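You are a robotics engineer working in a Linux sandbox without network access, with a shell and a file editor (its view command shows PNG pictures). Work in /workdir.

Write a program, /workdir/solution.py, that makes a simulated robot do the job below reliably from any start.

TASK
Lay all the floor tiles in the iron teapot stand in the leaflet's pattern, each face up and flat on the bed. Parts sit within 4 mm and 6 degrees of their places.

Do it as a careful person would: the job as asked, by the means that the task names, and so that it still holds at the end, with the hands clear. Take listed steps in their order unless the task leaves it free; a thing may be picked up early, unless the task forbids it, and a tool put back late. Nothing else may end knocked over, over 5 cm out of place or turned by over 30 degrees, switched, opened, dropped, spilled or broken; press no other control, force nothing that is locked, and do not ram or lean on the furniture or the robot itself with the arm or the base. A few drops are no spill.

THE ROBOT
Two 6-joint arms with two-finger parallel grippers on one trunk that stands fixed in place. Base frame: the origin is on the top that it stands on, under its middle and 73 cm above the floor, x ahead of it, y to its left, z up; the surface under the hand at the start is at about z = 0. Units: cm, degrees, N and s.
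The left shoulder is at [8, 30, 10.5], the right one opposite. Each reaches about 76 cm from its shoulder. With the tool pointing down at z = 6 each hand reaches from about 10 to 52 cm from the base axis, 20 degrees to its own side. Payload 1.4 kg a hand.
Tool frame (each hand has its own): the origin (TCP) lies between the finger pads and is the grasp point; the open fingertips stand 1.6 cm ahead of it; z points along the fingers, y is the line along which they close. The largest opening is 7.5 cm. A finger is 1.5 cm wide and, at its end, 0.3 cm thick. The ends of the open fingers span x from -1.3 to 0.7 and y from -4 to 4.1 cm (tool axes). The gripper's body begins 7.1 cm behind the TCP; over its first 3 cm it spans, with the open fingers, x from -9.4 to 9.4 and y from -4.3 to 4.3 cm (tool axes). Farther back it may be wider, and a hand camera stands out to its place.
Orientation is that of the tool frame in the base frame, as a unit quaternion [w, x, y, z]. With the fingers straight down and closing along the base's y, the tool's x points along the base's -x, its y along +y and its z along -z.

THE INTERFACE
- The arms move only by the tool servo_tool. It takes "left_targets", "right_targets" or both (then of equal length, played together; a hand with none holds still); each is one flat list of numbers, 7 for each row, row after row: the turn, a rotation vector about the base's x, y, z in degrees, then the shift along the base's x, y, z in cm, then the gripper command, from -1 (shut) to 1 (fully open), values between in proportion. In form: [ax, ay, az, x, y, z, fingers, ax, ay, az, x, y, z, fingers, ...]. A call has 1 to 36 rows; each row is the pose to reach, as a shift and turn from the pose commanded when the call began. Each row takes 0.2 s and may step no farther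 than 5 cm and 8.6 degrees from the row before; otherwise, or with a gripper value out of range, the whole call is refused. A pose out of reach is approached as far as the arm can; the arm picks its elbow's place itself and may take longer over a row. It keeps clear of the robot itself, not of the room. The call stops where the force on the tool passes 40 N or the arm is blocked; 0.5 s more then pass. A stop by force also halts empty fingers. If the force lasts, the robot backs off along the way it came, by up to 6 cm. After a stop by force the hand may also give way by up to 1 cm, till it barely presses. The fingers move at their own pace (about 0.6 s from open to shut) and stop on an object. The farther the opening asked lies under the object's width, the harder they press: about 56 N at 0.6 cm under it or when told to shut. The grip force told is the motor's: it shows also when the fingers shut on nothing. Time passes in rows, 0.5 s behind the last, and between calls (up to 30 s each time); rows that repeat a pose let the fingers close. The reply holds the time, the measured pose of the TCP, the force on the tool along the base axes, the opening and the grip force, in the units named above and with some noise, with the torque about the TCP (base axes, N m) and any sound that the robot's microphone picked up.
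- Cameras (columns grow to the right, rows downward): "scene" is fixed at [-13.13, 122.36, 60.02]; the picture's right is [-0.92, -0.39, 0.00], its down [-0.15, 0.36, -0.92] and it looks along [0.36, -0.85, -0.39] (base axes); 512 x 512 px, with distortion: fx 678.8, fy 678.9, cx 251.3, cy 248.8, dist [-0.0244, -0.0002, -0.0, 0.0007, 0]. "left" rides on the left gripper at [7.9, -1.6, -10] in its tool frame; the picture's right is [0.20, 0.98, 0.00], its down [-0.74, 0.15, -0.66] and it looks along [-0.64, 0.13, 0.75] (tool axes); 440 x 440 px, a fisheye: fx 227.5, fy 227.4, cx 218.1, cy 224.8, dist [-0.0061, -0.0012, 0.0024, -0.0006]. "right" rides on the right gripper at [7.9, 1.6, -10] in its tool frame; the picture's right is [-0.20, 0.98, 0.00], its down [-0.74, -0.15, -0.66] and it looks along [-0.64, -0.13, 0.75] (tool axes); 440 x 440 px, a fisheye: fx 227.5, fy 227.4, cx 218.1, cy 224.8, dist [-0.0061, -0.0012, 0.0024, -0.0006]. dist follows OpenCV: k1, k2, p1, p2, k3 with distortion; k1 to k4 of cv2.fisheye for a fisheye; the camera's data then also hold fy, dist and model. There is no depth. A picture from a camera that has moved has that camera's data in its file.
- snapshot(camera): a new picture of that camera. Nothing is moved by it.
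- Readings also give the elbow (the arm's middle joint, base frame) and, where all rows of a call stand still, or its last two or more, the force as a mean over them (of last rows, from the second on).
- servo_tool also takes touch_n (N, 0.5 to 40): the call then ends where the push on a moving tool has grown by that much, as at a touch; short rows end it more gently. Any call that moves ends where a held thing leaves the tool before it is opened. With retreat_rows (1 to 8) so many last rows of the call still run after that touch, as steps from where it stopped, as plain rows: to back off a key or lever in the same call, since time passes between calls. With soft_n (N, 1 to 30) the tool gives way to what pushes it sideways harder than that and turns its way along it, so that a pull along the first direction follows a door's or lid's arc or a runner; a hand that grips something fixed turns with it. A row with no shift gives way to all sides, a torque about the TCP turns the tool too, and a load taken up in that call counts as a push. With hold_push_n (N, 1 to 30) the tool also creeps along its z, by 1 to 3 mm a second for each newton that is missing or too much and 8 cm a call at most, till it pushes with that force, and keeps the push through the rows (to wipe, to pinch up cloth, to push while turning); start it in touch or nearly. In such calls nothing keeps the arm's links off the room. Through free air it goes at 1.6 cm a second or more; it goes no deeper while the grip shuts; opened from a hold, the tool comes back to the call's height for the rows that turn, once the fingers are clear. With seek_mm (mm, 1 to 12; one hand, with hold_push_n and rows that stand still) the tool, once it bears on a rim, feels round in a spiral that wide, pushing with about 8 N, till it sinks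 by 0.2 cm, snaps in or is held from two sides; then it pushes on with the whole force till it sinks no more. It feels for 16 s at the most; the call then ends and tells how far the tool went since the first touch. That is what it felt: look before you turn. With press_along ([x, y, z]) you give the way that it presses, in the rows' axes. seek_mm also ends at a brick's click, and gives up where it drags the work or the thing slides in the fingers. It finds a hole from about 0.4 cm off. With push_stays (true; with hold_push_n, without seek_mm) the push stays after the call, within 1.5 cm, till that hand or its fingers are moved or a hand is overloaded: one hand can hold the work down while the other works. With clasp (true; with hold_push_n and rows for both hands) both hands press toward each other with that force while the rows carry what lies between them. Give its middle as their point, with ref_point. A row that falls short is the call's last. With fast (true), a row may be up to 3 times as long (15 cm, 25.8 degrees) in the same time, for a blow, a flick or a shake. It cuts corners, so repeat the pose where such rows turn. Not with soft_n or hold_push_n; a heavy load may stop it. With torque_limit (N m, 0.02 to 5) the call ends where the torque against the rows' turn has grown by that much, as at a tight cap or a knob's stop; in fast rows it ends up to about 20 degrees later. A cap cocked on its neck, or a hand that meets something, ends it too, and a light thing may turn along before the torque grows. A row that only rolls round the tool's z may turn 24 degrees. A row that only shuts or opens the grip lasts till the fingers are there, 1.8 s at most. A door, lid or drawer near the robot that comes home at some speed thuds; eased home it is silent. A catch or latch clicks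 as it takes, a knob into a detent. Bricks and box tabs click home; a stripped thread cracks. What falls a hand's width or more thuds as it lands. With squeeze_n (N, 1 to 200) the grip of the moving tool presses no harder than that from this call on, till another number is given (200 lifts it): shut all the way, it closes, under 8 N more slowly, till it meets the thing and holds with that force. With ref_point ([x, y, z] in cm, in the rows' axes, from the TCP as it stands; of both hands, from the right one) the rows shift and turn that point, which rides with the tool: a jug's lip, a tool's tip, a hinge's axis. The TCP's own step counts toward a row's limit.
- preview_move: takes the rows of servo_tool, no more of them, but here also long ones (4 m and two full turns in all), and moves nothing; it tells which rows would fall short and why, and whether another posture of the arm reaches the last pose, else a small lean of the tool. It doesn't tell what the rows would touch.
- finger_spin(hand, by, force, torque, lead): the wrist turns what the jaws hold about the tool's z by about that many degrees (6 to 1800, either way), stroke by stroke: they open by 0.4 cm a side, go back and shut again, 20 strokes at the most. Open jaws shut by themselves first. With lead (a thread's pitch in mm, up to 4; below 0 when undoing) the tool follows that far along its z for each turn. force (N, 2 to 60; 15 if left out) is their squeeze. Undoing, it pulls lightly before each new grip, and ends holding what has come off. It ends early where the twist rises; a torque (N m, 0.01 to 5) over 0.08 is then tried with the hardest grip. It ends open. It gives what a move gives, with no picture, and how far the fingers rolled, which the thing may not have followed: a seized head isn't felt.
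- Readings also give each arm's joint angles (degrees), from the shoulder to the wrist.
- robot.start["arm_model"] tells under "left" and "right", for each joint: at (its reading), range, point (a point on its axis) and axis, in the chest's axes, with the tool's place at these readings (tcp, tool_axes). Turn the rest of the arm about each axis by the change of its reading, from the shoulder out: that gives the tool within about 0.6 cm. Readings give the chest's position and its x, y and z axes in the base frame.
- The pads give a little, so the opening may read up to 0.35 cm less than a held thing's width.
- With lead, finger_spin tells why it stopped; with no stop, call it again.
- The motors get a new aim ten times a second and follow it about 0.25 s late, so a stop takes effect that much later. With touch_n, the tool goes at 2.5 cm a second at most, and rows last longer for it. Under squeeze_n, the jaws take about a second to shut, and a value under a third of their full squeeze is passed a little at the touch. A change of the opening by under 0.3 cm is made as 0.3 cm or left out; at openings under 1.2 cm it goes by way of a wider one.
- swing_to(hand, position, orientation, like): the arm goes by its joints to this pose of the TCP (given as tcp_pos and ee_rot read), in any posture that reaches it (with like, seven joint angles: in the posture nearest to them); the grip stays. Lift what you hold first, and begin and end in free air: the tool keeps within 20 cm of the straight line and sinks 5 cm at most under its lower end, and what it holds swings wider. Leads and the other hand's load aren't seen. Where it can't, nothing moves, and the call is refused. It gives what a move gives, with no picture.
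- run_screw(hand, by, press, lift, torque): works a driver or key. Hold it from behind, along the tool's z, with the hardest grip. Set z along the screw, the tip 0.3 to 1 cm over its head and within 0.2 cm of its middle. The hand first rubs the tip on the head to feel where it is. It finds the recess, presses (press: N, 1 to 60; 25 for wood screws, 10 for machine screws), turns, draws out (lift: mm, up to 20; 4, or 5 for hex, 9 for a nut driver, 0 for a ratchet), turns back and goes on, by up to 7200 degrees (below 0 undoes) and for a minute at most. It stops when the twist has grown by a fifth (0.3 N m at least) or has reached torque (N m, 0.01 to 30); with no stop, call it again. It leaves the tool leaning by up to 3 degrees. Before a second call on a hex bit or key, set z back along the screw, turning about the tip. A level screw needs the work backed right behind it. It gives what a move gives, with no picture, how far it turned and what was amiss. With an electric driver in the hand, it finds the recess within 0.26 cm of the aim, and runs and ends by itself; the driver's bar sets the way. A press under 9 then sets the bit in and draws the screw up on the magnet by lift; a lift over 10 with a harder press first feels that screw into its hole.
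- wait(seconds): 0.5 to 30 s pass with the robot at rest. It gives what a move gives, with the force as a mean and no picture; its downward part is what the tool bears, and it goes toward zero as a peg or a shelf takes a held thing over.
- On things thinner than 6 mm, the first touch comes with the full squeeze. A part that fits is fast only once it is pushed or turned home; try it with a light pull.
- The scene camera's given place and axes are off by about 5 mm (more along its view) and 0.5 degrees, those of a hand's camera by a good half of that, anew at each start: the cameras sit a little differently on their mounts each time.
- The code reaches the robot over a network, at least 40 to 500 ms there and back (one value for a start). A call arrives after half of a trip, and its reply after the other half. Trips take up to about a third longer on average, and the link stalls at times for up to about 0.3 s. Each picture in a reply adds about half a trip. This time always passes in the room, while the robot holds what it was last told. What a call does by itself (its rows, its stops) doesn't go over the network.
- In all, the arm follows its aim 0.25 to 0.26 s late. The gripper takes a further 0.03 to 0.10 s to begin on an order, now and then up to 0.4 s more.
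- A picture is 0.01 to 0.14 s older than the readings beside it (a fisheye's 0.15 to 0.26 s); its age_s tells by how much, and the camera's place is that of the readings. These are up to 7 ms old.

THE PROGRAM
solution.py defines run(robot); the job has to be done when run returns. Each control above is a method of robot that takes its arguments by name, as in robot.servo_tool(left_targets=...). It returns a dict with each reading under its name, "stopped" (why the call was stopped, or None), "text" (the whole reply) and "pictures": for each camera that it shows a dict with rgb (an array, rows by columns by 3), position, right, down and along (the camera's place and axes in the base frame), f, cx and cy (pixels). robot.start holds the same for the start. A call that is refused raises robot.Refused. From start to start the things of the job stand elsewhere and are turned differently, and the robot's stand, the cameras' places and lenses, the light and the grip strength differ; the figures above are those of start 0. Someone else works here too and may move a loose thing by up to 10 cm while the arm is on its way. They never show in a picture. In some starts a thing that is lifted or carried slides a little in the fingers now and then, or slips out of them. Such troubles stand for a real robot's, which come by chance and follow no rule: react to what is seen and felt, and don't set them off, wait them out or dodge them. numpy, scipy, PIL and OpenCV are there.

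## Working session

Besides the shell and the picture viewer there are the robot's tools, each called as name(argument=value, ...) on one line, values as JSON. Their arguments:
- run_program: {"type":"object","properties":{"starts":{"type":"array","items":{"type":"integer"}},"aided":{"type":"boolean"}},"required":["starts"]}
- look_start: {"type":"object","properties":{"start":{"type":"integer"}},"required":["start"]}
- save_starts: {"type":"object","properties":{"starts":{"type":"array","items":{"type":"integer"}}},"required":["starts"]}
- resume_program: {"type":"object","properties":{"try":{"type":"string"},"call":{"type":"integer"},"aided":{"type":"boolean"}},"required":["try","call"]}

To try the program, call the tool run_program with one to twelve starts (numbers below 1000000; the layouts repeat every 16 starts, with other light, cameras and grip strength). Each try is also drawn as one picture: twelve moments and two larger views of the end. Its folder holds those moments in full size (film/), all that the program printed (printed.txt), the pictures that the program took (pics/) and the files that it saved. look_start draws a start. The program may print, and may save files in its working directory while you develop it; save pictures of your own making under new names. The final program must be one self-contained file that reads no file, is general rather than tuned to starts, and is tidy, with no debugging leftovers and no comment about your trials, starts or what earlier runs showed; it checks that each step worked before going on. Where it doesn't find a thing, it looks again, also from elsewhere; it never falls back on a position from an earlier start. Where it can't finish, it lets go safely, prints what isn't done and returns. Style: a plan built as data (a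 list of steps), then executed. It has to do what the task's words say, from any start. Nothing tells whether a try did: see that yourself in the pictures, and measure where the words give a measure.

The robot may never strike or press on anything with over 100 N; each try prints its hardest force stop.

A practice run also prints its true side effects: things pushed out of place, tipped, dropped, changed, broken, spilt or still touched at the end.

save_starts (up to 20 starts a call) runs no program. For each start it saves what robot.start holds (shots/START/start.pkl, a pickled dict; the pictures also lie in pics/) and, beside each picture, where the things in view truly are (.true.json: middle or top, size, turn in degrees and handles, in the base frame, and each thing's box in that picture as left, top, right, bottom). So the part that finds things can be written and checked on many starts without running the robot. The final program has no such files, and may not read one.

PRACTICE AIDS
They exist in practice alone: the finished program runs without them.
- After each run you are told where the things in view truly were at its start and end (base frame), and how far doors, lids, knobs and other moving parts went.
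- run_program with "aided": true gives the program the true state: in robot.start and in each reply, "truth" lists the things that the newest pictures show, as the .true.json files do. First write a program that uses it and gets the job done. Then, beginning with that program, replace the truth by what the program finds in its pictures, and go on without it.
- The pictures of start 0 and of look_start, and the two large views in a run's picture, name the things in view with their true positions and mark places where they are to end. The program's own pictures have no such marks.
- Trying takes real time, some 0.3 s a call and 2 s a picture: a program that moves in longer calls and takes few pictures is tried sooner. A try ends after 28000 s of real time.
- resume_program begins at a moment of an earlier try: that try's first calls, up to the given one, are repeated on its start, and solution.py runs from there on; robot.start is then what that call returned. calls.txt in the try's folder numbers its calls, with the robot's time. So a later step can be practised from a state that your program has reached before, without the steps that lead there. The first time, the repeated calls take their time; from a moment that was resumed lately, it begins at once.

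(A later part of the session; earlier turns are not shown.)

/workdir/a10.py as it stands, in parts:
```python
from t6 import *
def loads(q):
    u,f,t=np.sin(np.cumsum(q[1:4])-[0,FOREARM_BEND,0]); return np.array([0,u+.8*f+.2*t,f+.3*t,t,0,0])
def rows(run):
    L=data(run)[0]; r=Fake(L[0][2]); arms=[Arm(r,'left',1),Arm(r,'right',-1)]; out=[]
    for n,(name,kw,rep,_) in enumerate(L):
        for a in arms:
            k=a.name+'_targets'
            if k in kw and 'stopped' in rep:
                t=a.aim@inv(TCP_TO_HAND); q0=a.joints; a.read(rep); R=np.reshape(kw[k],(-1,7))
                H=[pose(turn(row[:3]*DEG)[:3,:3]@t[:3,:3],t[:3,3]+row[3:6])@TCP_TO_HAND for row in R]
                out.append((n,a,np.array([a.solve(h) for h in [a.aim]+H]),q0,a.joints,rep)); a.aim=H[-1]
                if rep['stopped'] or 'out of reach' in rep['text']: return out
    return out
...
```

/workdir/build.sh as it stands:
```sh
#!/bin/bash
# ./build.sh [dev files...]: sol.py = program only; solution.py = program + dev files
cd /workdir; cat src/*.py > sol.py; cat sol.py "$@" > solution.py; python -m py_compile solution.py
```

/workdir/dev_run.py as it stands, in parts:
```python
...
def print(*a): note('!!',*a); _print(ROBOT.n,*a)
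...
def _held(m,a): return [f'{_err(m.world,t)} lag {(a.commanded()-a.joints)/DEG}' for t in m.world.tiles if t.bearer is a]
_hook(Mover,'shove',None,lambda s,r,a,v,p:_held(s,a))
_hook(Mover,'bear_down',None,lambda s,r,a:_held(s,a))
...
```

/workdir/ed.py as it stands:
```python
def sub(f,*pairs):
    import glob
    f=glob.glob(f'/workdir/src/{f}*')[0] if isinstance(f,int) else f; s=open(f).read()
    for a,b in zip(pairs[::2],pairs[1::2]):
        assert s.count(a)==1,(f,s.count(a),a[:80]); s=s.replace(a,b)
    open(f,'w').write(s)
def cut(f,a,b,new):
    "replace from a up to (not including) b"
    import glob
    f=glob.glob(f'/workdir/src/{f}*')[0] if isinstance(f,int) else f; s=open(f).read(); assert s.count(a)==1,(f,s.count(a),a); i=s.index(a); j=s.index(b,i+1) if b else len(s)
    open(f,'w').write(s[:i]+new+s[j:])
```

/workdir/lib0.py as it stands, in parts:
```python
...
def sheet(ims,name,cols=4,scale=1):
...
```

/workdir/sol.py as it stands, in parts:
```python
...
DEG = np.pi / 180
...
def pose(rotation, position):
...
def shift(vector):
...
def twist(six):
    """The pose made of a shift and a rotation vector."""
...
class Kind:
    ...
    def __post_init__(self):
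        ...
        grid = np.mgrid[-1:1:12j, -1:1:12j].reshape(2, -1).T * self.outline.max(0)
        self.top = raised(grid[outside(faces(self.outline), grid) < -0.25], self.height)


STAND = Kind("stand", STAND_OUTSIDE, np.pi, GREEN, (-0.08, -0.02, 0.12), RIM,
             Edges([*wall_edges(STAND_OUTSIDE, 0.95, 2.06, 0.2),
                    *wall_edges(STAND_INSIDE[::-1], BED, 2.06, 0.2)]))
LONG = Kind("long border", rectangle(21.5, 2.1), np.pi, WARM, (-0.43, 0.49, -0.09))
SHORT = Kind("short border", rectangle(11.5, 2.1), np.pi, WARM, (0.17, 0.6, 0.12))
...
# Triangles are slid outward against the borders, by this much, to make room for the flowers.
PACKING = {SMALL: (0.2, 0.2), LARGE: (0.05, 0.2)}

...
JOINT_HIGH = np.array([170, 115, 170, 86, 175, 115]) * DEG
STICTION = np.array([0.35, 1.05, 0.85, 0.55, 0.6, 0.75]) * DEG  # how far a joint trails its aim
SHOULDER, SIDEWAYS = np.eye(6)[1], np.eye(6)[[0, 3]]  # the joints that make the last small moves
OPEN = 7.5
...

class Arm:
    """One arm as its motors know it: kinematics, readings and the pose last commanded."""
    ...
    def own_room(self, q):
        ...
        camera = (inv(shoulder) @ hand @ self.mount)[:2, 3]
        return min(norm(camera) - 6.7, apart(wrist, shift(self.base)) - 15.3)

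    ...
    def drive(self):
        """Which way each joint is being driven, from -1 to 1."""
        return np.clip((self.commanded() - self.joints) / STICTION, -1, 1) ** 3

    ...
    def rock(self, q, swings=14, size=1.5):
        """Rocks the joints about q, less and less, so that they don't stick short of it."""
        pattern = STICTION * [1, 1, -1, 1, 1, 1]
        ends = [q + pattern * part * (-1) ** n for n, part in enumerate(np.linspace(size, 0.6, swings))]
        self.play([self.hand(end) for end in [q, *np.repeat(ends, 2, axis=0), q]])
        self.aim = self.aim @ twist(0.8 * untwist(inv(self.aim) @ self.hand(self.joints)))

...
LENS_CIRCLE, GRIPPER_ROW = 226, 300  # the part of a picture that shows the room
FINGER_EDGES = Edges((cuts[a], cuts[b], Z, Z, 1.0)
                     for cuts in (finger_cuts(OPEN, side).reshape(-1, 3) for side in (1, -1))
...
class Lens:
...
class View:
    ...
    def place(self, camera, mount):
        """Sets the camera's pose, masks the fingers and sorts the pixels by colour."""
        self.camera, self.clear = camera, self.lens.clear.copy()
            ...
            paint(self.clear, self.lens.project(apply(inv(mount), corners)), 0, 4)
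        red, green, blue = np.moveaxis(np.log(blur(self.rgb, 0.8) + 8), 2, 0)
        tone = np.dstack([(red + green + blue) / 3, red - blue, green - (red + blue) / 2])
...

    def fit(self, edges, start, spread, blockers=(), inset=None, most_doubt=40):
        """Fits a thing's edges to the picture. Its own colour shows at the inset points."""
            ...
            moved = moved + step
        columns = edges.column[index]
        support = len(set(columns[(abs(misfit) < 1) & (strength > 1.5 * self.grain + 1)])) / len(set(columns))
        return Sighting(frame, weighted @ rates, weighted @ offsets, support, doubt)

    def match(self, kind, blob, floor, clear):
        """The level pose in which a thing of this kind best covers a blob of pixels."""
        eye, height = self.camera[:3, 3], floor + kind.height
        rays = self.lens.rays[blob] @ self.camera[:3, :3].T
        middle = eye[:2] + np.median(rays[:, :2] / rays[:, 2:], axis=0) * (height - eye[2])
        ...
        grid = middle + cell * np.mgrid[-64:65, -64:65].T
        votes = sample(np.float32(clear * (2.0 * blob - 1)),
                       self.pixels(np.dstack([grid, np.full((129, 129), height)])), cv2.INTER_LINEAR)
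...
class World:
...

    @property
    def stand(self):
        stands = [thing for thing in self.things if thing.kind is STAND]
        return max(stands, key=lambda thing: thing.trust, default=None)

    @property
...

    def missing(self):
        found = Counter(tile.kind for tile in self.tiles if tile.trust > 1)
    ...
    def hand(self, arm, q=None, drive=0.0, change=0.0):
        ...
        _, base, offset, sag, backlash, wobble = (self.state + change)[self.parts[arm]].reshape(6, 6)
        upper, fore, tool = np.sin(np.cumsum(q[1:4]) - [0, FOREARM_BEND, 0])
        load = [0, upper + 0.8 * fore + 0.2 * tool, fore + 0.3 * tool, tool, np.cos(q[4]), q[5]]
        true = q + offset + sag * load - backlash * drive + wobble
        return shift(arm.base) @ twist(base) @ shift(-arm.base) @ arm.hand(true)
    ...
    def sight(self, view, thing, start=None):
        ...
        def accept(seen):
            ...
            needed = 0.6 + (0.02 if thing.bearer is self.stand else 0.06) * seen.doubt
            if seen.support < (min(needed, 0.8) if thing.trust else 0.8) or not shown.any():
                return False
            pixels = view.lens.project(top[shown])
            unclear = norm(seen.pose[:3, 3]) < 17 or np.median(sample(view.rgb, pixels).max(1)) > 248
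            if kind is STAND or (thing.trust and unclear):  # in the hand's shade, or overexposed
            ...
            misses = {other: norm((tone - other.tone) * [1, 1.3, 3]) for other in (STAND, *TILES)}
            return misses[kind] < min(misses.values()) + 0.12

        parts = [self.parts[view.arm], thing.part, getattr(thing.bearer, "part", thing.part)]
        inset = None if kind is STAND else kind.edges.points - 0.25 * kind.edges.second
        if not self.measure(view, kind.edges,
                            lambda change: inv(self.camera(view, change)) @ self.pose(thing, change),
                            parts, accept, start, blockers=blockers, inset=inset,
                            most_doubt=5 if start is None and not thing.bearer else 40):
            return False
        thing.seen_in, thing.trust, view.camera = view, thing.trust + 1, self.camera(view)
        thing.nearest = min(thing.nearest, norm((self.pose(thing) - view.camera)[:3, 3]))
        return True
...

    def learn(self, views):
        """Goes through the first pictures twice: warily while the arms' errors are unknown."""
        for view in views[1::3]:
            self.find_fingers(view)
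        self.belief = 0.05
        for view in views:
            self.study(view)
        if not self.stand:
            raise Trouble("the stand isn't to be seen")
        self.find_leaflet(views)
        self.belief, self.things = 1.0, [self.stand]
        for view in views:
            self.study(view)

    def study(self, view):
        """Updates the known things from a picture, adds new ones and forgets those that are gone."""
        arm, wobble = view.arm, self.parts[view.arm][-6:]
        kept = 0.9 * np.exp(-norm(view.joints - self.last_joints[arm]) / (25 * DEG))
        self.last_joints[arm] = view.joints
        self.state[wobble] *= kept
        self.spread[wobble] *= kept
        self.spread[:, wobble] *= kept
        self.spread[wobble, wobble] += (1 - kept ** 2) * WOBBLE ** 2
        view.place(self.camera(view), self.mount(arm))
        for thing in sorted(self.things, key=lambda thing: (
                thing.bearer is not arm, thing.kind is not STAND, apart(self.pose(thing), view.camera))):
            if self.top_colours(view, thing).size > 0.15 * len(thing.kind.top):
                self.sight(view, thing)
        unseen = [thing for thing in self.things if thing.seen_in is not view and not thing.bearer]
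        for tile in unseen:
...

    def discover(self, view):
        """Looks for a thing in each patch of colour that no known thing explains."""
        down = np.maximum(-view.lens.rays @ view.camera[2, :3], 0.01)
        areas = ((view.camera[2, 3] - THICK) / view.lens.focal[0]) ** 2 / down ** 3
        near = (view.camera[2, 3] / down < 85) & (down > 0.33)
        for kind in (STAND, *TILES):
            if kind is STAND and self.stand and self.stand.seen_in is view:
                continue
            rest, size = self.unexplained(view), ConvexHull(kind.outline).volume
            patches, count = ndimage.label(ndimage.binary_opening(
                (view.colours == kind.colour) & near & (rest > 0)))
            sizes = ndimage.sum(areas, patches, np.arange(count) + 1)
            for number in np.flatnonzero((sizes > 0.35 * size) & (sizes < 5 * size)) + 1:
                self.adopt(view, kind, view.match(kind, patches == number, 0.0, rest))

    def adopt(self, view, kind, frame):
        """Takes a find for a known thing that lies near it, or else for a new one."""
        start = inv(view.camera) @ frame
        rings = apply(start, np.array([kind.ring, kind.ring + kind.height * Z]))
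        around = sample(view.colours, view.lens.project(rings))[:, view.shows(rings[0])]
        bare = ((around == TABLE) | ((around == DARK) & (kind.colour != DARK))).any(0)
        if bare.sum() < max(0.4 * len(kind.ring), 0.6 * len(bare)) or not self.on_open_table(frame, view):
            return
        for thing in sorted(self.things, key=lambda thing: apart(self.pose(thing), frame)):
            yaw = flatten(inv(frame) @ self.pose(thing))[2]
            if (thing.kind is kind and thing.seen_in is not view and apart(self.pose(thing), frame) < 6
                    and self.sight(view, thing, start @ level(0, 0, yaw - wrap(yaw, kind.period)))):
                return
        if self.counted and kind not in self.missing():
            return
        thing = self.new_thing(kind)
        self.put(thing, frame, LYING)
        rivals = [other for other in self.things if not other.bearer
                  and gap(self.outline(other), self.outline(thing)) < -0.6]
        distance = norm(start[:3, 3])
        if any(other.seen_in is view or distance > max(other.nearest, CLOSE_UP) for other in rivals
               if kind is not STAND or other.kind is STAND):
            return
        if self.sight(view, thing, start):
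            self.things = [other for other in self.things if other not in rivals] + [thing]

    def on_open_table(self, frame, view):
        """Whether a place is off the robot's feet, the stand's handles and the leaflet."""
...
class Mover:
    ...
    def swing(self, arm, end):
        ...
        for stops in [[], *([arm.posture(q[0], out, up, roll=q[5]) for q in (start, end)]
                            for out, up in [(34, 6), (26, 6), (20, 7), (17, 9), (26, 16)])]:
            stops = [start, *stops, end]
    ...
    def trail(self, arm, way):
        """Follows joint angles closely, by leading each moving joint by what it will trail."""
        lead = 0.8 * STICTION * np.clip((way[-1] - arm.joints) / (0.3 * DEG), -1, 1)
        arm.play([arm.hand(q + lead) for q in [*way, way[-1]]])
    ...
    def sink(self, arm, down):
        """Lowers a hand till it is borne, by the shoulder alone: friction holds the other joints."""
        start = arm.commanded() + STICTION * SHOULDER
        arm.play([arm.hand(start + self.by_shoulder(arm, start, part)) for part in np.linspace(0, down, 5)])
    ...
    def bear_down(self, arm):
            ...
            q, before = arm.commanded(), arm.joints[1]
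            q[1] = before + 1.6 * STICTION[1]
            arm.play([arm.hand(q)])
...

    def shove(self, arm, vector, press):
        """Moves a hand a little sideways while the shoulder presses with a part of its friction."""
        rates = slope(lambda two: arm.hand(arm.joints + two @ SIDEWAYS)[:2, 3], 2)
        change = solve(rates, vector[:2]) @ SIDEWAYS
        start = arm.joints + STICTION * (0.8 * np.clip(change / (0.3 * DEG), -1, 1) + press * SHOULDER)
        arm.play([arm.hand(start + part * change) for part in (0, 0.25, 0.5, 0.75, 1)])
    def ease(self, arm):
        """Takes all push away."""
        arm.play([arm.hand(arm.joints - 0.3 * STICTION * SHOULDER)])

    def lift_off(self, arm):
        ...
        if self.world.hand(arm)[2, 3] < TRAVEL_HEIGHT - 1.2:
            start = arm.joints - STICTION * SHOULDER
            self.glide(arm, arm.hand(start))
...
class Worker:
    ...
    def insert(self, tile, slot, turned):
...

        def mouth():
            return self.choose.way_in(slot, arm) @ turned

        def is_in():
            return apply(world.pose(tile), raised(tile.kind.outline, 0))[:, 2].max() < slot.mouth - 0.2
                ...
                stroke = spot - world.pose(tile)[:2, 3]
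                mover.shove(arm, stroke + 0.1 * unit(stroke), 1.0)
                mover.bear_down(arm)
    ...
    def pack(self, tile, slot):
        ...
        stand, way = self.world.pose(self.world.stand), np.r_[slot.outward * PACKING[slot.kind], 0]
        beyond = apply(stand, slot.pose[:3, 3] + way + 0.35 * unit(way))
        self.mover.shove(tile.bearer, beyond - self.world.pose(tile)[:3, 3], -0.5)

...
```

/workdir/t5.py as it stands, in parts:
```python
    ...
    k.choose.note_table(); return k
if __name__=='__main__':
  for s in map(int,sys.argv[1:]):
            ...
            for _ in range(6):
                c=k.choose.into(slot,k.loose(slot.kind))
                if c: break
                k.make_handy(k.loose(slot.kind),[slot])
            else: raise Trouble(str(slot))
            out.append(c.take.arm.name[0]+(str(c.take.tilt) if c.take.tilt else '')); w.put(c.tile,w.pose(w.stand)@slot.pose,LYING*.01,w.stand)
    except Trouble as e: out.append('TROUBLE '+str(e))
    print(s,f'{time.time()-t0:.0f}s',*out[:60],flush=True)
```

```bash
cd /workdir && cat > /tmp/e.py <<'E'
import sys; sys.path.insert(0,'/workdir')
from ed import *
sub(30,"STICTION = np.array([0.35, 1.05, 0.85, 0.55, 0.6, 0.75]) * DEG  # how far a joint trails its aim\n","",
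'class Arm:','''def loads(q):
    """The pull of the arm's own weight on each joint, roughly."""
    upper, fore, tool = np.sin(np.cumsum(q[1:4]) - [0, FOREARM_BEND, 0])
    return np.array([0, upper + 0.8 * fore + 0.2 * tool, fore + 0.3 * tool, tool, np.cos(q[4]), q[5]])


def stiction(q):
    """How far each joint's friction lets it trail its aim."""
    return ([0.35, 0.2, 0.2, 0.55, 0.55, 0.75] + abs(loads(q)) * [0, 0.85, 0.63, 0.9, 0, 0]) * DEG


class Arm:''',
'/ STICTION, -1, 1) ** 3','/ stiction(self.joints), -1, 1) ** 3','pattern = STICTION *','pattern = stiction(q) *','twist(0.8 * untwist','twist(0.7 * untwist',
'return min(norm(camera) - 6.7, apart(wrist, shift(self.base)) - 15.3)','return min(norm(camera) - 7.3, apart(wrist, shift(self.base)) + 0.4 * max(hand[2, 3], 6) - 20.4)')
sub(50,'''        upper, fore, tool = np.sin(np.cumsum(q[1:4]) - [0, FOREARM_BEND, 0])
        load = [0, upper + 0.8 * fore + 0.2 * tool, fore + 0.3 * tool, tool, np.cos(q[4]), q[5]]
''','','sag * load -','sag * loads(q) -',
'''            if seen.support < (min(needed, 0.8) if thing.trust else 0.8) or not shown.any():''','''            if seen.support < (min(needed, 0.72) if thing.trust else 0.8) or not shown.any():''',
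'''        if not self.measure(view, kind.edges,''','''        distance = norm((self.pose(thing) - view.camera)[:3, 3])
        if not self.measure(view, kind.edges,''',
'most_doubt=5 if start is None and not thing.bearer else 40):','most_doubt=max(5, 150 / distance) if start is None and not thing.bearer else 40):',
'min(thing.nearest, norm((self.pose(thing) - view.camera)[:3, 3]))','min(thing.nearest, distance)')
cut(50,'    def learn(self','    def study(','''    def learn(self, views):
        """Learns the arms' errors and the things' places from the first pictures."""
        for view in views[1::3]:
            self.find_fingers(view)
        self.belief = 0.05
        for arm in self.arms:
            self.calibrate(arm, [view for view in views if view.arm is arm])
        for view in views:
            self.study(view)
        if not self.stand:
            raise Trouble("the stand isn't to be seen")
        self.find_leaflet(views)
        self.belief, self.things = 1.0, [self.stand]
        for view in views:
            self.study(view)

    def calibrate(self, arm, views):
        """Studies an arm's pictures in several orders, as a false find at the outset misleads."""
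        before, outcomes = (self.state, self.spread), []
        for first in (2, 3, 5, 9):
            self.state, self.spread, self.things = *map(np.copy, before), []
            for view in views[first:] + views[:first] + views[first:first + 1]:
                self.study(view)
            sightings = sum(thing.trust for thing in self.things if thing.trust > 2)
            outcomes.append((sightings, self.state, self.spread))
        _, self.state, self.spread = max(outcomes, key=lambda outcome: outcome[0])
        self.things = []

''')
sub(50,'def calibrate(self, arm, views)','def calibrate(self, views)','self.calibrate(arm, [','self.calibrate([')
cut(50,'    def discover(self','    def on_open_table','''    def discover(self, view):
        """Looks for a thing in each patch of colour that no known thing explains."""
        down = np.maximum(-view.lens.rays @ view.camera[2, :3], 0.01)
        areas = ((view.camera[2, 3] - THICK) / view.lens.focal[0]) ** 2 / down ** 3
        near = (view.camera[2, 3] / down < 85) & (down > 0.33)
        for kind in (STAND, *TILES):
            if self.stand and self.stand.seen_in is view if kind is STAND else not self.wants(kind):
                continue
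            rest, size = self.unexplained(view), ConvexHull(kind.outline).volume
            patches, count = ndimage.label(ndimage.binary_opening(
                (view.colours == kind.colour) & near & (rest > 0)))
            sizes = ndimage.sum(areas, patches, np.arange(count) + 1) / size
            for number in np.flatnonzero((sizes > (0.1 if kind is STAND else 0.35)) & (sizes < 5)) + 1:
                others = (view.colours != TABLE) * 1.3 - 1 if kind is STAND else -1
                self.adopt(view, kind, view.match(kind, np.where(patches == number, 1, others) * rest, 0.0))

    def wants(self, kind):
        return not self.counted or kind in self.missing()

    def adopt(self, view, kind, frame):
        """Takes a find for a known thing that lies near it, or else for a new one."""
        start = inv(view.camera) @ frame
        rings = apply(start, np.array([kind.ring, kind.ring + kind.height * Z]))
        around = sample(view.colours, view.lens.project(rings))[:, view.shows(rings[0])]
        bare = (around == TABLE).any(0)
        if bare.sum() < max(0.35 * len(kind.ring), 0.55 * len(bare)) or not self.on_open_table(frame, view):
            return
        for thing in sorted(self.things, key=lambda thing: apart(self.pose(thing), frame)):
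            if thing.kind is kind and thing.seen_in is not view and apart(self.pose(thing), frame) < 6:
                if self.sight(view, thing, inv(view.camera) @ kind.turned_like(frame, self.pose(thing))):
                    return
        thing = self.new_thing(kind)
        self.put(thing, frame, LYING)
        rivals = [other for other in self.things if not other.bearer
                  and gap(self.outline(other), self.outline(thing)) < -0.6]
        if any(other.seen_in is view or norm(start[:3, 3]) > max(other.nearest, CLOSE_UP)
               or (other.kind is STAND and other.trust > 2) for other in rivals if kind is not STAND):
            return
        if any(other.seen_in is view and other.kind is STAND for other in rivals):
            return
        if self.sight(view, thing, start):
            if self.stand in rivals:
                self.shift_stand(view, self.pose(thing))
            else:
                self.things = [other for other in self.things if other not in rivals] + [thing]

    def shift_stand(self, view, frame):
        """Takes note that the stand has been moved, with the tiles in it."""
        self.put(self.stand, STAND.turned_like(frame, self.pose(self.stand)), doubts(0.15, 0.005, 0.02, 0.5))
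        self.sight(view, self.stand)
        for tile in self.laid:
            self.loosen(tile, doubts(0.1, 0, 0, 1))

''')
sub(50,'    def missing(self):','''    @property
    def laid(self):
        return [tile for tile in self.tiles if tile.bearer is self.stand]

    def missing(self):''')
sub(20,'''self.top = raised(grid[outside(faces(self.outline), grid) < -0.25], self.height)
''','''self.top = raised(grid[outside(faces(self.outline), grid) < -0.25], self.height)

    def turned_like(self, frame, other):
        """Of the poses that look the same as the frame, the one nearest to the other."""
        yaw = flatten(inv(frame) @ other)[2]
        return frame @ level(0, 0, yaw - wrap(yaw, self.period))
''')
sub(40,'''    def match(self, kind, blob, floor, clear):
        """The level pose in which a thing of this kind best covers a blob of pixels."""''','''    def match(self, kind, votes, floor):
        """The level pose in which a thing of this kind covers the pixels that vote for it most."""''',
'self.lens.rays[blob]','self.lens.rays[votes == 1]','sample(np.float32(clear * (2.0 * blob - 1)),','sample(np.float32(votes),',
'''        columns = edges.column[index]
        support = len(set(columns[(abs(misfit) < 1) & (strength > 1.5 * self.grain + 1)])) / len(set(columns))
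''','''        columns = edges.column[index]
        found = columns[(abs(misfit) < 1) & (strength > 1.5 * self.grain + 1)]
        support = np.average(np.isin(columns, found),
                             weights=np.minimum(crowd ** -0.5, 0.35) / np.bincount(columns)[columns])
''')
sub(60,'lead = 0.8 * STICTION *','lead = 0.8 * stiction(arm.joints) *','start = arm.commanded() + STICTION * SHOULDER','start = arm.commanded() + stiction(arm.joints) * SHOULDER',
'q[1] = before + 1.6 * STICTION[1]','q[1] = before + 1.3 * stiction(q)[1] + 0.45 * DEG',
'''        start = arm.joints + STICTION * (0.8 * np.clip(change / (0.3 * DEG), -1, 1) + press * SHOULDER)''','''        lead = 0.8 * np.clip(change / (0.3 * DEG), -1, 1) - 0.7 * SHOULDER
        start = arm.joints + lead * stiction(arm.joints)''',
'''    def shove(self, arm, vector, press):
        """Moves a hand a little sideways while the shoulder presses with a part of its friction."""''','''    def shove(self, arm, vector):
        """Moves a hand a little sideways, with its weight taken off what bears it."""''',
'arm.joints - 0.3 * STICTION * SHOULDER','arm.joints - 0.3 * stiction(arm.joints) * SHOULDER','start = arm.joints - STICTION * SHOULDER','start = arm.joints - stiction(arm.joints) * SHOULDER','(20, 7), (17, 9)','(21, 7), (18, 10)')
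sub(80,'unit(stroke), 1.0)','unit(stroke))','slot.pose[:3, 3] + way + 0.35 * unit(way))','slot.pose[:3, 3] + 3.3 * way)','[:3, 3], -0.5)','[:3, 3])',
'''        def mouth():
''','''        def mouth():
            if world.stand.seen_in is not tile.seen_in:
                raise Trouble("the stand isn't where it was")
''')
sub(20,'LARGE: (0.05, 0.2)','LARGE: (0.03, 0.2)')
sub('dev_run.py','lambda s,r,a,v,p:','lambda s,r,a,v:')
E
python /tmp/e.py && ./build.sh dev_log.py dev_run.py && cat >> t9.py <<'E'
    print('   trust',sum(t.trust for t in w.tiles),[w.state[w.parts[a][12:18]]/DEG for a in w.arms],round(time.process_time()))
E
(python t9.py 013_start11 012_start11 013_start15 > /tmp/o1 2>&1 & python t9.py 013_start8 013_start5 011_start0 >/tmp/o2 2>&1; wait; cat /tmp/o1 /tmp/o2)
```

```text
013_start11 17 missing [] extra {'large triangle': 1} leaflet [ 61.39 -18.89 -91.6 ] [('large', [36.9, 23.1], 9), ('large', [48.6, 28.4], 9), ('large', [22.2, -47.6], 7), ('large', [40.6, -48.0], 6), ('large', [24.6, -25.0], 5)]
   trust 112 [array([ 0.32,  0.51,  0.46, -1.92, -1.36, -0.42]), array([ 0.07,  0.01,  0.48,  0.74,  2.77, -0.12])] 123
012_start11 18 missing [] extra {'large triangle': 2} leaflet [ 61.48 -19.01 -92.54] [('large', [36.9, 23.1], 9), ('large', [48.6, 28.4], 9), ('large', [22.3, -47.6], 7), ('large', [40.7, -48.1], 6), ('large', [24.7, -24.9], 5), ('large', [24.8, -12.2], 1)]
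   trust 113 [array([ 0.26,  0.55,  0.42, -1.93, -1.39, -0.48]), array([ 0.13,  0.01,  0.43,  0.7 ,  2.79, -0.12])] 247
013_start15 16 missing [] extra {} leaflet [ 63.9   -4.09 -90.97] []
   trust 109 [array([ 1.52,  0.1 ,  0.68, -4.03,  2.36,  0.31]), array([-1.46, -0.06,  0.35, -0.76, -1.92,  3.1 ])] 355
013_start8 18 missing [] extra {'large triangle': 1, 'long border': 1} leaflet [ 61.23 -29.47 -85.43] [('large', [27.9, -1.7], 9), ('long ', [46.4, -37.4], 8), ('large', [52.3, -1.3], 5), ('long ', [9.0, -44.7], 3), ('long ', [-5.6, -63.4], 1), ('large', [26.1, -62.4], 4), ('large', [11.8, -68.8], 3), ('large', [31.8, 36.3], 2)]
   trust 86 [array([-2.1 ,  0.32,  0.11, -0.38, -1.48, -1.91]), array([ 1.36, -0.09,  0.2 , -4.84, -0.36,  0.06])] 121
013_start5 17 missing [] extra {'large triangle': 1} leaflet [ 64.03 -32.83 -88.73] [('large', [36.2, -10.3], 8), ('large', [44.0, 0.9], 6), ('large', [34.1, 96.7], 1), ('large', [45.5, -53.6], 7), ('large', [23.4, -69.2], 2)]
   trust 90 [array([-0.22,  0.13,  0.18,  0.97,  1.59, -0.42]), array([ 0.53, -0.08,  0.03, -1.16, -1.48,  0.91])] 237
011_start0 16 missing [] extra {} leaflet [ 61.32   7.54 -86.58] []
   trust 123 [array([-1.72, -0.17,  0.5 ,  2.64, -1.91,  1.59]), array([ 1.93,  0.14,  0.34, -1.5 ,  1.58, -1.37])] 340
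```

```bash
cd /workdir && cat > /tmp/a.py <<'E'
import sys; sys.path.insert(0,'/workdir')
from t9 import *
import cProfile,pstats
_s=World.study; ims=[]
def study(w,v):
    _s(w,v)
    if w.belief==1: ims.append(overlay(w,v,1.2)); ims.append(colours(v,1.2))
World.study=study
cProfile.run('k=surveyed("013_start11")','/tmp/prof'); sheet(ims[22:28],'v/a.png',2,.9)
pstats.Stats('/tmp/prof').sort_stats('cumtime').print_stats('sol.py',14)
E
python /tmp/a.py | grep sol.py | cut -c1-110
```

```text
   List reduced from 510 to 108 due to restriction <'sol.py'>
        1    0.000    0.000  124.517  124.517 /workdir/sol.py:1369(survey)
        1    0.000    0.000  124.131  124.131 /workdir/sol.py:803(learn)
      128    0.020    0.000  122.829    0.960 /workdir/sol.py:831(study)
      128    0.939    0.007  105.385    0.823 /workdir/sol.py:873(discover)
        2    0.000    0.000   88.487   44.244 /workdir/sol.py:819(calibrate)
     1739    1.710    0.001   85.716    0.049 /workdir/sol.py:587(match)
     1095    0.019    0.000   28.061    0.026 /workdir/sol.py:765(sight)
     1102    0.135    0.000   27.569    0.025 /workdir/sol.py:728(measure)
     1102    0.322    0.000   15.094    0.014 /workdir/sol.py:553(fit)
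     1739    0.072    0.000   14.455    0.008 /workdir/sol.py:892(adopt)
     7975    0.168    0.000   14.219    0.002 /workdir/sol.py:86(slope)
     1102    0.017    0.000   11.360    0.010 /workdir/sol.py:719(rates)
    47134    0.152    0.000   11.221    0.000 /workdir/sol.py:723(moved)
     2134    4.243    0.002    9.626    0.005 /workdir/sol.py:534(search)
```

View /workdir/v/a.png

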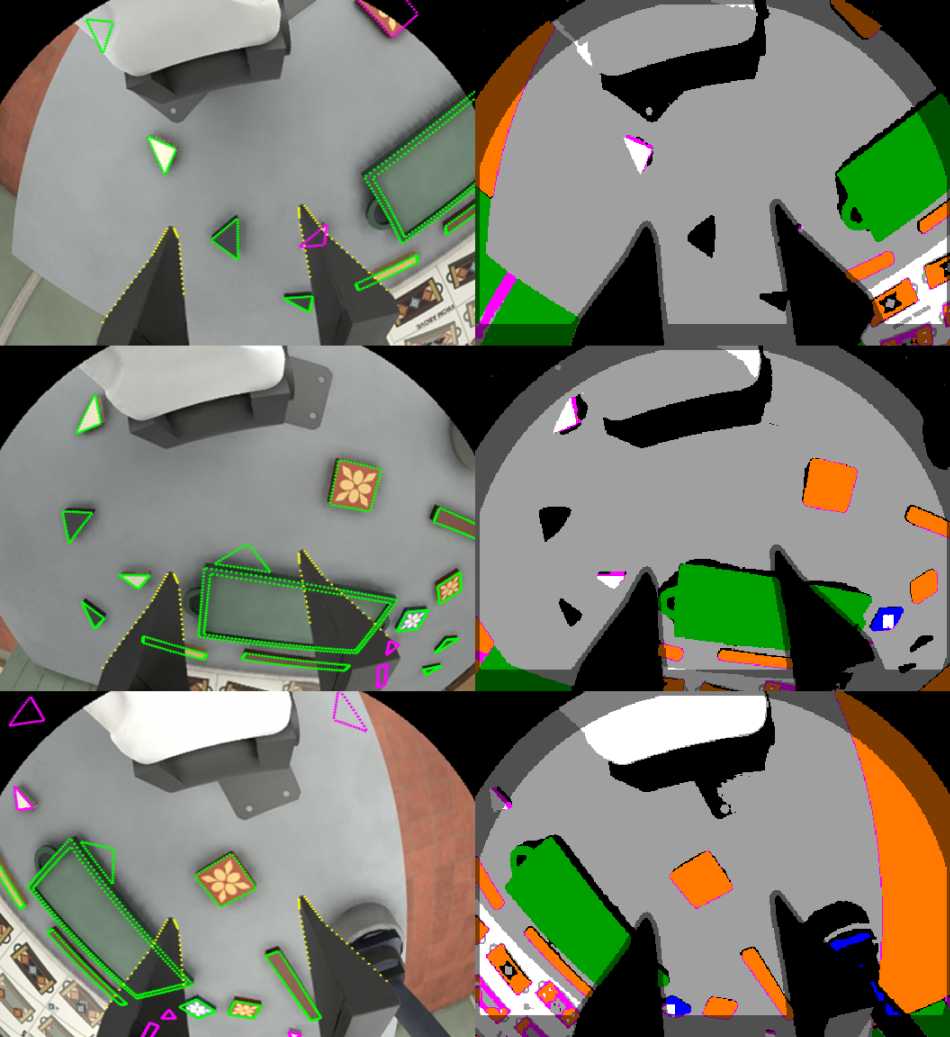

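```bash
cd /workdir && cat > /tmp/e.py <<'E'
import sys; sys.path.insert(0,'/workdir')
from ed import *
sub(40,'''        red, green, blue = np.moveaxis''','''        shoulder, *_, hand = self.arm.links(self.joints)
        eye = inv(shoulder) @ hand @ mount
        ahead = apply(eye, 30 * self.lens.rays.reshape(-1, 3))
        self.clear[hides(UPPER_ARM_SHELL, eye[:3, 3], ahead, 0).reshape(self.clear.shape)] = 0
        red, green, blue = np.moveaxis''','masks the fingers and','masks the arm and',
'FINGER_EDGES = Edges','UPPER_ARM_SHELL = faces(raised(rectangle(7, 7.4), -4, UPPER_ARM))\nFINGER_EDGES = Edges',
'inset=None, most_doubt=40):','inset=None, most_doubt=40, faintest=1):','(strength > 1.5 * self.grain + 1)','(strength > 1.5 * self.grain + faintest)')
sub(50,'''            return misses[kind] < min(misses.values()) + 0.12
''','''            plain = thing.trust or np.mean(sample(view.colours, pixels) == kind.colour) > 0.65
            return plain and misses[kind] < min(misses.values()) + 0.12
''','blockers=blockers, inset=inset,','blockers=blockers, inset=inset, faintest=1 if thing.bearer else 4,',
'''            for number in np.flatnonzero((sizes > (0.1 if kind is STAND else 0.35)) & (sizes < 5)) + 1:
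''','''            fringes = ndimage.grey_dilation(patches, 13) * (patches == 0) * view.clear
            bare = ndimage.sum((view.colours == TABLE) - 0.2, fringes, np.arange(count) + 1) > 0
            for number in np.flatnonzero(bare & (sizes > (0.1 if kind is STAND else 0.35)) & (sizes < 5)) + 1:
''')
E
python /tmp/e.py && ./build.sh dev_log.py dev_run.py
(python t9.py 013_start11 012_start11 013_start15 > /tmp/o1 2>&1 & python t9.py 013_start8 013_start5 011_start0 >/tmp/o2 2>&1; wait; cat /tmp/o1 /tmp/o2 | sed 's/\[array.*\]//'); python t8.py 013_start15 > /tmp/o1 & python t8.py 013_start5; wait; grep '\[' /tmp/o1
```

```text
013_start11 16 missing [] extra {} leaflet [ 61.32 -19.08 -91.71] []
   trust 105  86
012_start11 16 missing [] extra {} leaflet [ 61.32 -19.39 -91.72] []
   trust 104  180
013_start15 16 missing [] extra {} leaflet [ 63.85  -4.23 -90.23] []
   trust 107  266
013_start8 16 missing [] extra {} leaflet [ 61.25 -29.43 -85.38] []
   trust 82  90
013_start5 17 missing [] extra {'large triangle': 1} leaflet [ 63.63 -32.5  -88.69] [('large', [36.2, -10.3], 8), ('large', [44.0, 1.0], 6), ('large', [33.9, 96.7], 1), ('large', [45.6, -53.5], 7), ('large', [23.4, -69.2], 2)]
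   trust 90  175
011_start0 16 missing [] extra {} leaflet [ 61.31   7.54 -86.57] []
   trust 119  262
('large triangle', 'loose') 7 
('long border', 'loose') 1 
('red flower', 'held') 2 
('red flower', 'loose') 4 
('short border', 'loose') 11 
('short border', 'laid') 56 [455]
('stand', 'loose') 65 [763, 768, 774, 783, 790]
```

```bash
cd /workdir && python t7.py 013_start15 stand 510 549 619 698 745 763 790 | grep fit | cut -c1-120; python t7.py 013_start15 stand 763 790 >/dev/null; cat > ov.py <<'E'
from t6 import *
ims=[]
for n in map(int,sys.argv[3:]):
    k,w,v=restore(sys.argv[1],n); w.study(v); ims.append(overlay(w,v,float(sys.argv[2])))
sheet(ims,'v/a.png',max(1,min(len(ims),int(3.7/float(sys.argv[2])))),1)
E
python ov.py 013_start15 1.8 763 790
```

```text
Traceback (most recent call last):
  File "/workdir/t7.py", line 19, in <module>
    k,w,v=restore(sys.argv[1],n); print(n,'grain',v.grain); w.study(v)
          ~~~~~~~^^^^^^^^^^^^^^^
  File "/workdir/t6.py", line 10, in restore
    L,K=data(run); d=K[n]; k=Worker(Fake(L[0][2])); w=k.world
                     ~^^^
KeyError: 510
```

View /workdir/v/a.png

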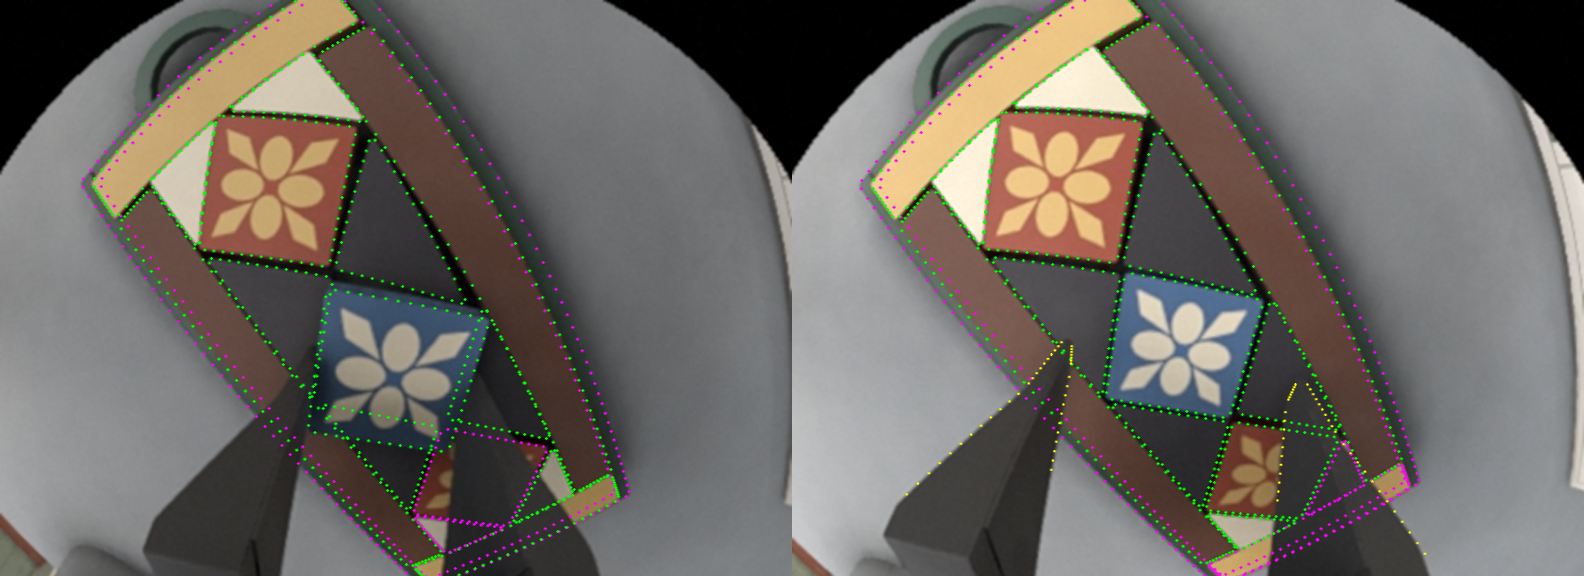

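```bash
cd /workdir && cat > /tmp/e.py <<'E'
import sys; sys.path.insert(0,'/workdir')
from ed import *
sub(50,'faintest=1 if thing.bearer else 4','faintest=1 if thing.bearer or kind is STAND else 4',
'if self.stand and self.stand.seen_in is view if kind is STAND else not self.wants(kind):','if self.shows_stand(view) if kind is STAND else not self.wants(kind):',
'    def wants(self, kind):','''    def shows_stand(self, view):
        return self.stand and (self.stand.seen_in is view or sum(tile.seen_in is view for tile in self.laid) > 1)

    def wants(self, kind):''')
sub(80,'if world.stand.seen_in is not tile.seen_in:','if not world.shows_stand(tile.seen_in):')
sub('t5.py',"c=k.choose.into(slot,k.loose(slot.kind))\n","c=k.choose.into(slot,k.loose(slot.kind))\n                if not k.loose(slot.kind): break\n","            out.append(c.take","            if not c: continue\n            out.append(c.take",
"except Trouble as e: out.append('TROUBLE '+str(e))","""except Trouble as e: out.append('TROUBLE '+str(e)); plot(k,f'v/m{s}.png')""",
"if __name__","""def plot(k,fn):
    w=k.world; im=np.full((520,900,3),255,np.uint8); P=lambda o:np.rint(np.c_[450-5*o[:,1],480-5*o[:,0]]).astype(np.int32)
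    cv2.fillConvexPoly(im,cv2.convexHull(P(k.choose.table)),(235,235,235))
    for t in w.things: cv2.polylines(im,[P(w.outline(t))],True,(0,0,255) if not t.bearer else (0,0,0))
    cv2.polylines(im,[P(apply(w.leaflet,LEAFLET[[0,3,5,2]])),P(placed(HANDLES,w.pose(w.stand)))],True,(255,0,0))
    for a in w.arms:
        for r in (4,50,70): cv2.circle(im,tuple(map(int,P(a.base[None])[0])),5*r,(0,160,0))
    cv2.imwrite(fn,im)
if __name__""")
E
python /tmp/e.py && ./build.sh dev_log.py dev_run.py; rm -f v/m*.png; (timeout 500 python t5.py 17 2 3 4 7 9 0 5 > /tmp/o1 2>&1 & timeout 500 python t5.py 10 14 6 8 11 12 13 15 > /tmp/o2 2>&1; wait; cat /tmp/o1 /tmp/o2); python -c "
from lib0 import *; import glob,cv2
F=sorted(glob.glob('v/m[0-9]*.png')); print(F); sheet([cv2.imread(f) for f in F],'v/a.png',2,.8)"
```

```text
17 10s blu60l43> P:sho59t35 sho54l-25> P:sma66t45 P:sma61t35 sma58l-35> P:lar73t66 P:lar68t52 P:lar63t45 P:lar58t35 lar53l35> | l l l l l l l sma20r0> l l red20r0> l l l l12 l-12 l
2 5s lar53l25> sma54l-25> P:blu64t45 blu59l35> P:red72t66 P:red68t52 red63l43> TROUBLE no hand can get at the small triangle
3 9s sho55r35> lar58r35> P:sma62t35 sma57r35> P:sma65t45 P:sma60t35 P:sma55t20 P:sma50t20 P:lar70t58 P:lar65t45 P:lar60t35 lar55r35> | r r-12 r r-12 r r r r-12 r TROUBLE no hand can get at the red flower
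4 4s lar51r25> sho53r-25> P:lar68t52 lar63r43> | r r r r r r r r-12 r r12 r r r lar10r-35> r r
7 7s sho56r-35> P:lar52t20 P:sma56t20 P:sma51t20 P:red64t45 red59r35> | r r r r r r r r r r r r lar32l12> r r12 r
9 3s | r r-12 r sho42l0> r12 r r sma51l-12> r r12 red13r-25> r r r r r r-12
0 3s | l l r-12 l l r sma35l0> l sma41r0> l r l l r l r12 l
5 5s red50r35> sho58r43> P:sma61t45 P:sma56t35 P:sma51t20 | r lon13r-25> r r r r r r sma48r12> r r r r r r12 r12 r
10 0s TROUBLE no hand can get at the large triangle
14 5s sma57l43> P:red68t52 red63l43> P:sho70t52 P:sho68t52 TROUBLE no hand can get at the short border
6 4s lar47r25> sho53r25> | r r r l r r r r-12 r l r r r-12 l12 blu33l0> r
8 3s lar53r25> sho53r25> | r lon15r-25> r r r r r r r r red13r-25> r r r r r r
11 13s | r r r l12 r sma40l0> r sma12l-25> r sma13r-25> r r l r r lar42l0> r lar31l0> l12 r
12 3s red49l35> | r r12 r l r r l l r-12 l r r l12 lar11l-25> r l
13 4s lon54r-25> lar54r25> sma54r25> red61r43> P:sma58t35 sma53r25> | r r r r r r r12 l12 r r r r r r-12 r
15 3s | l l r l l l l l r l r lar49l12> l l lar35r0> r12 l
['v/m10.png', 'v/m14.png', 'v/m2.png', 'v/m3.png']
```

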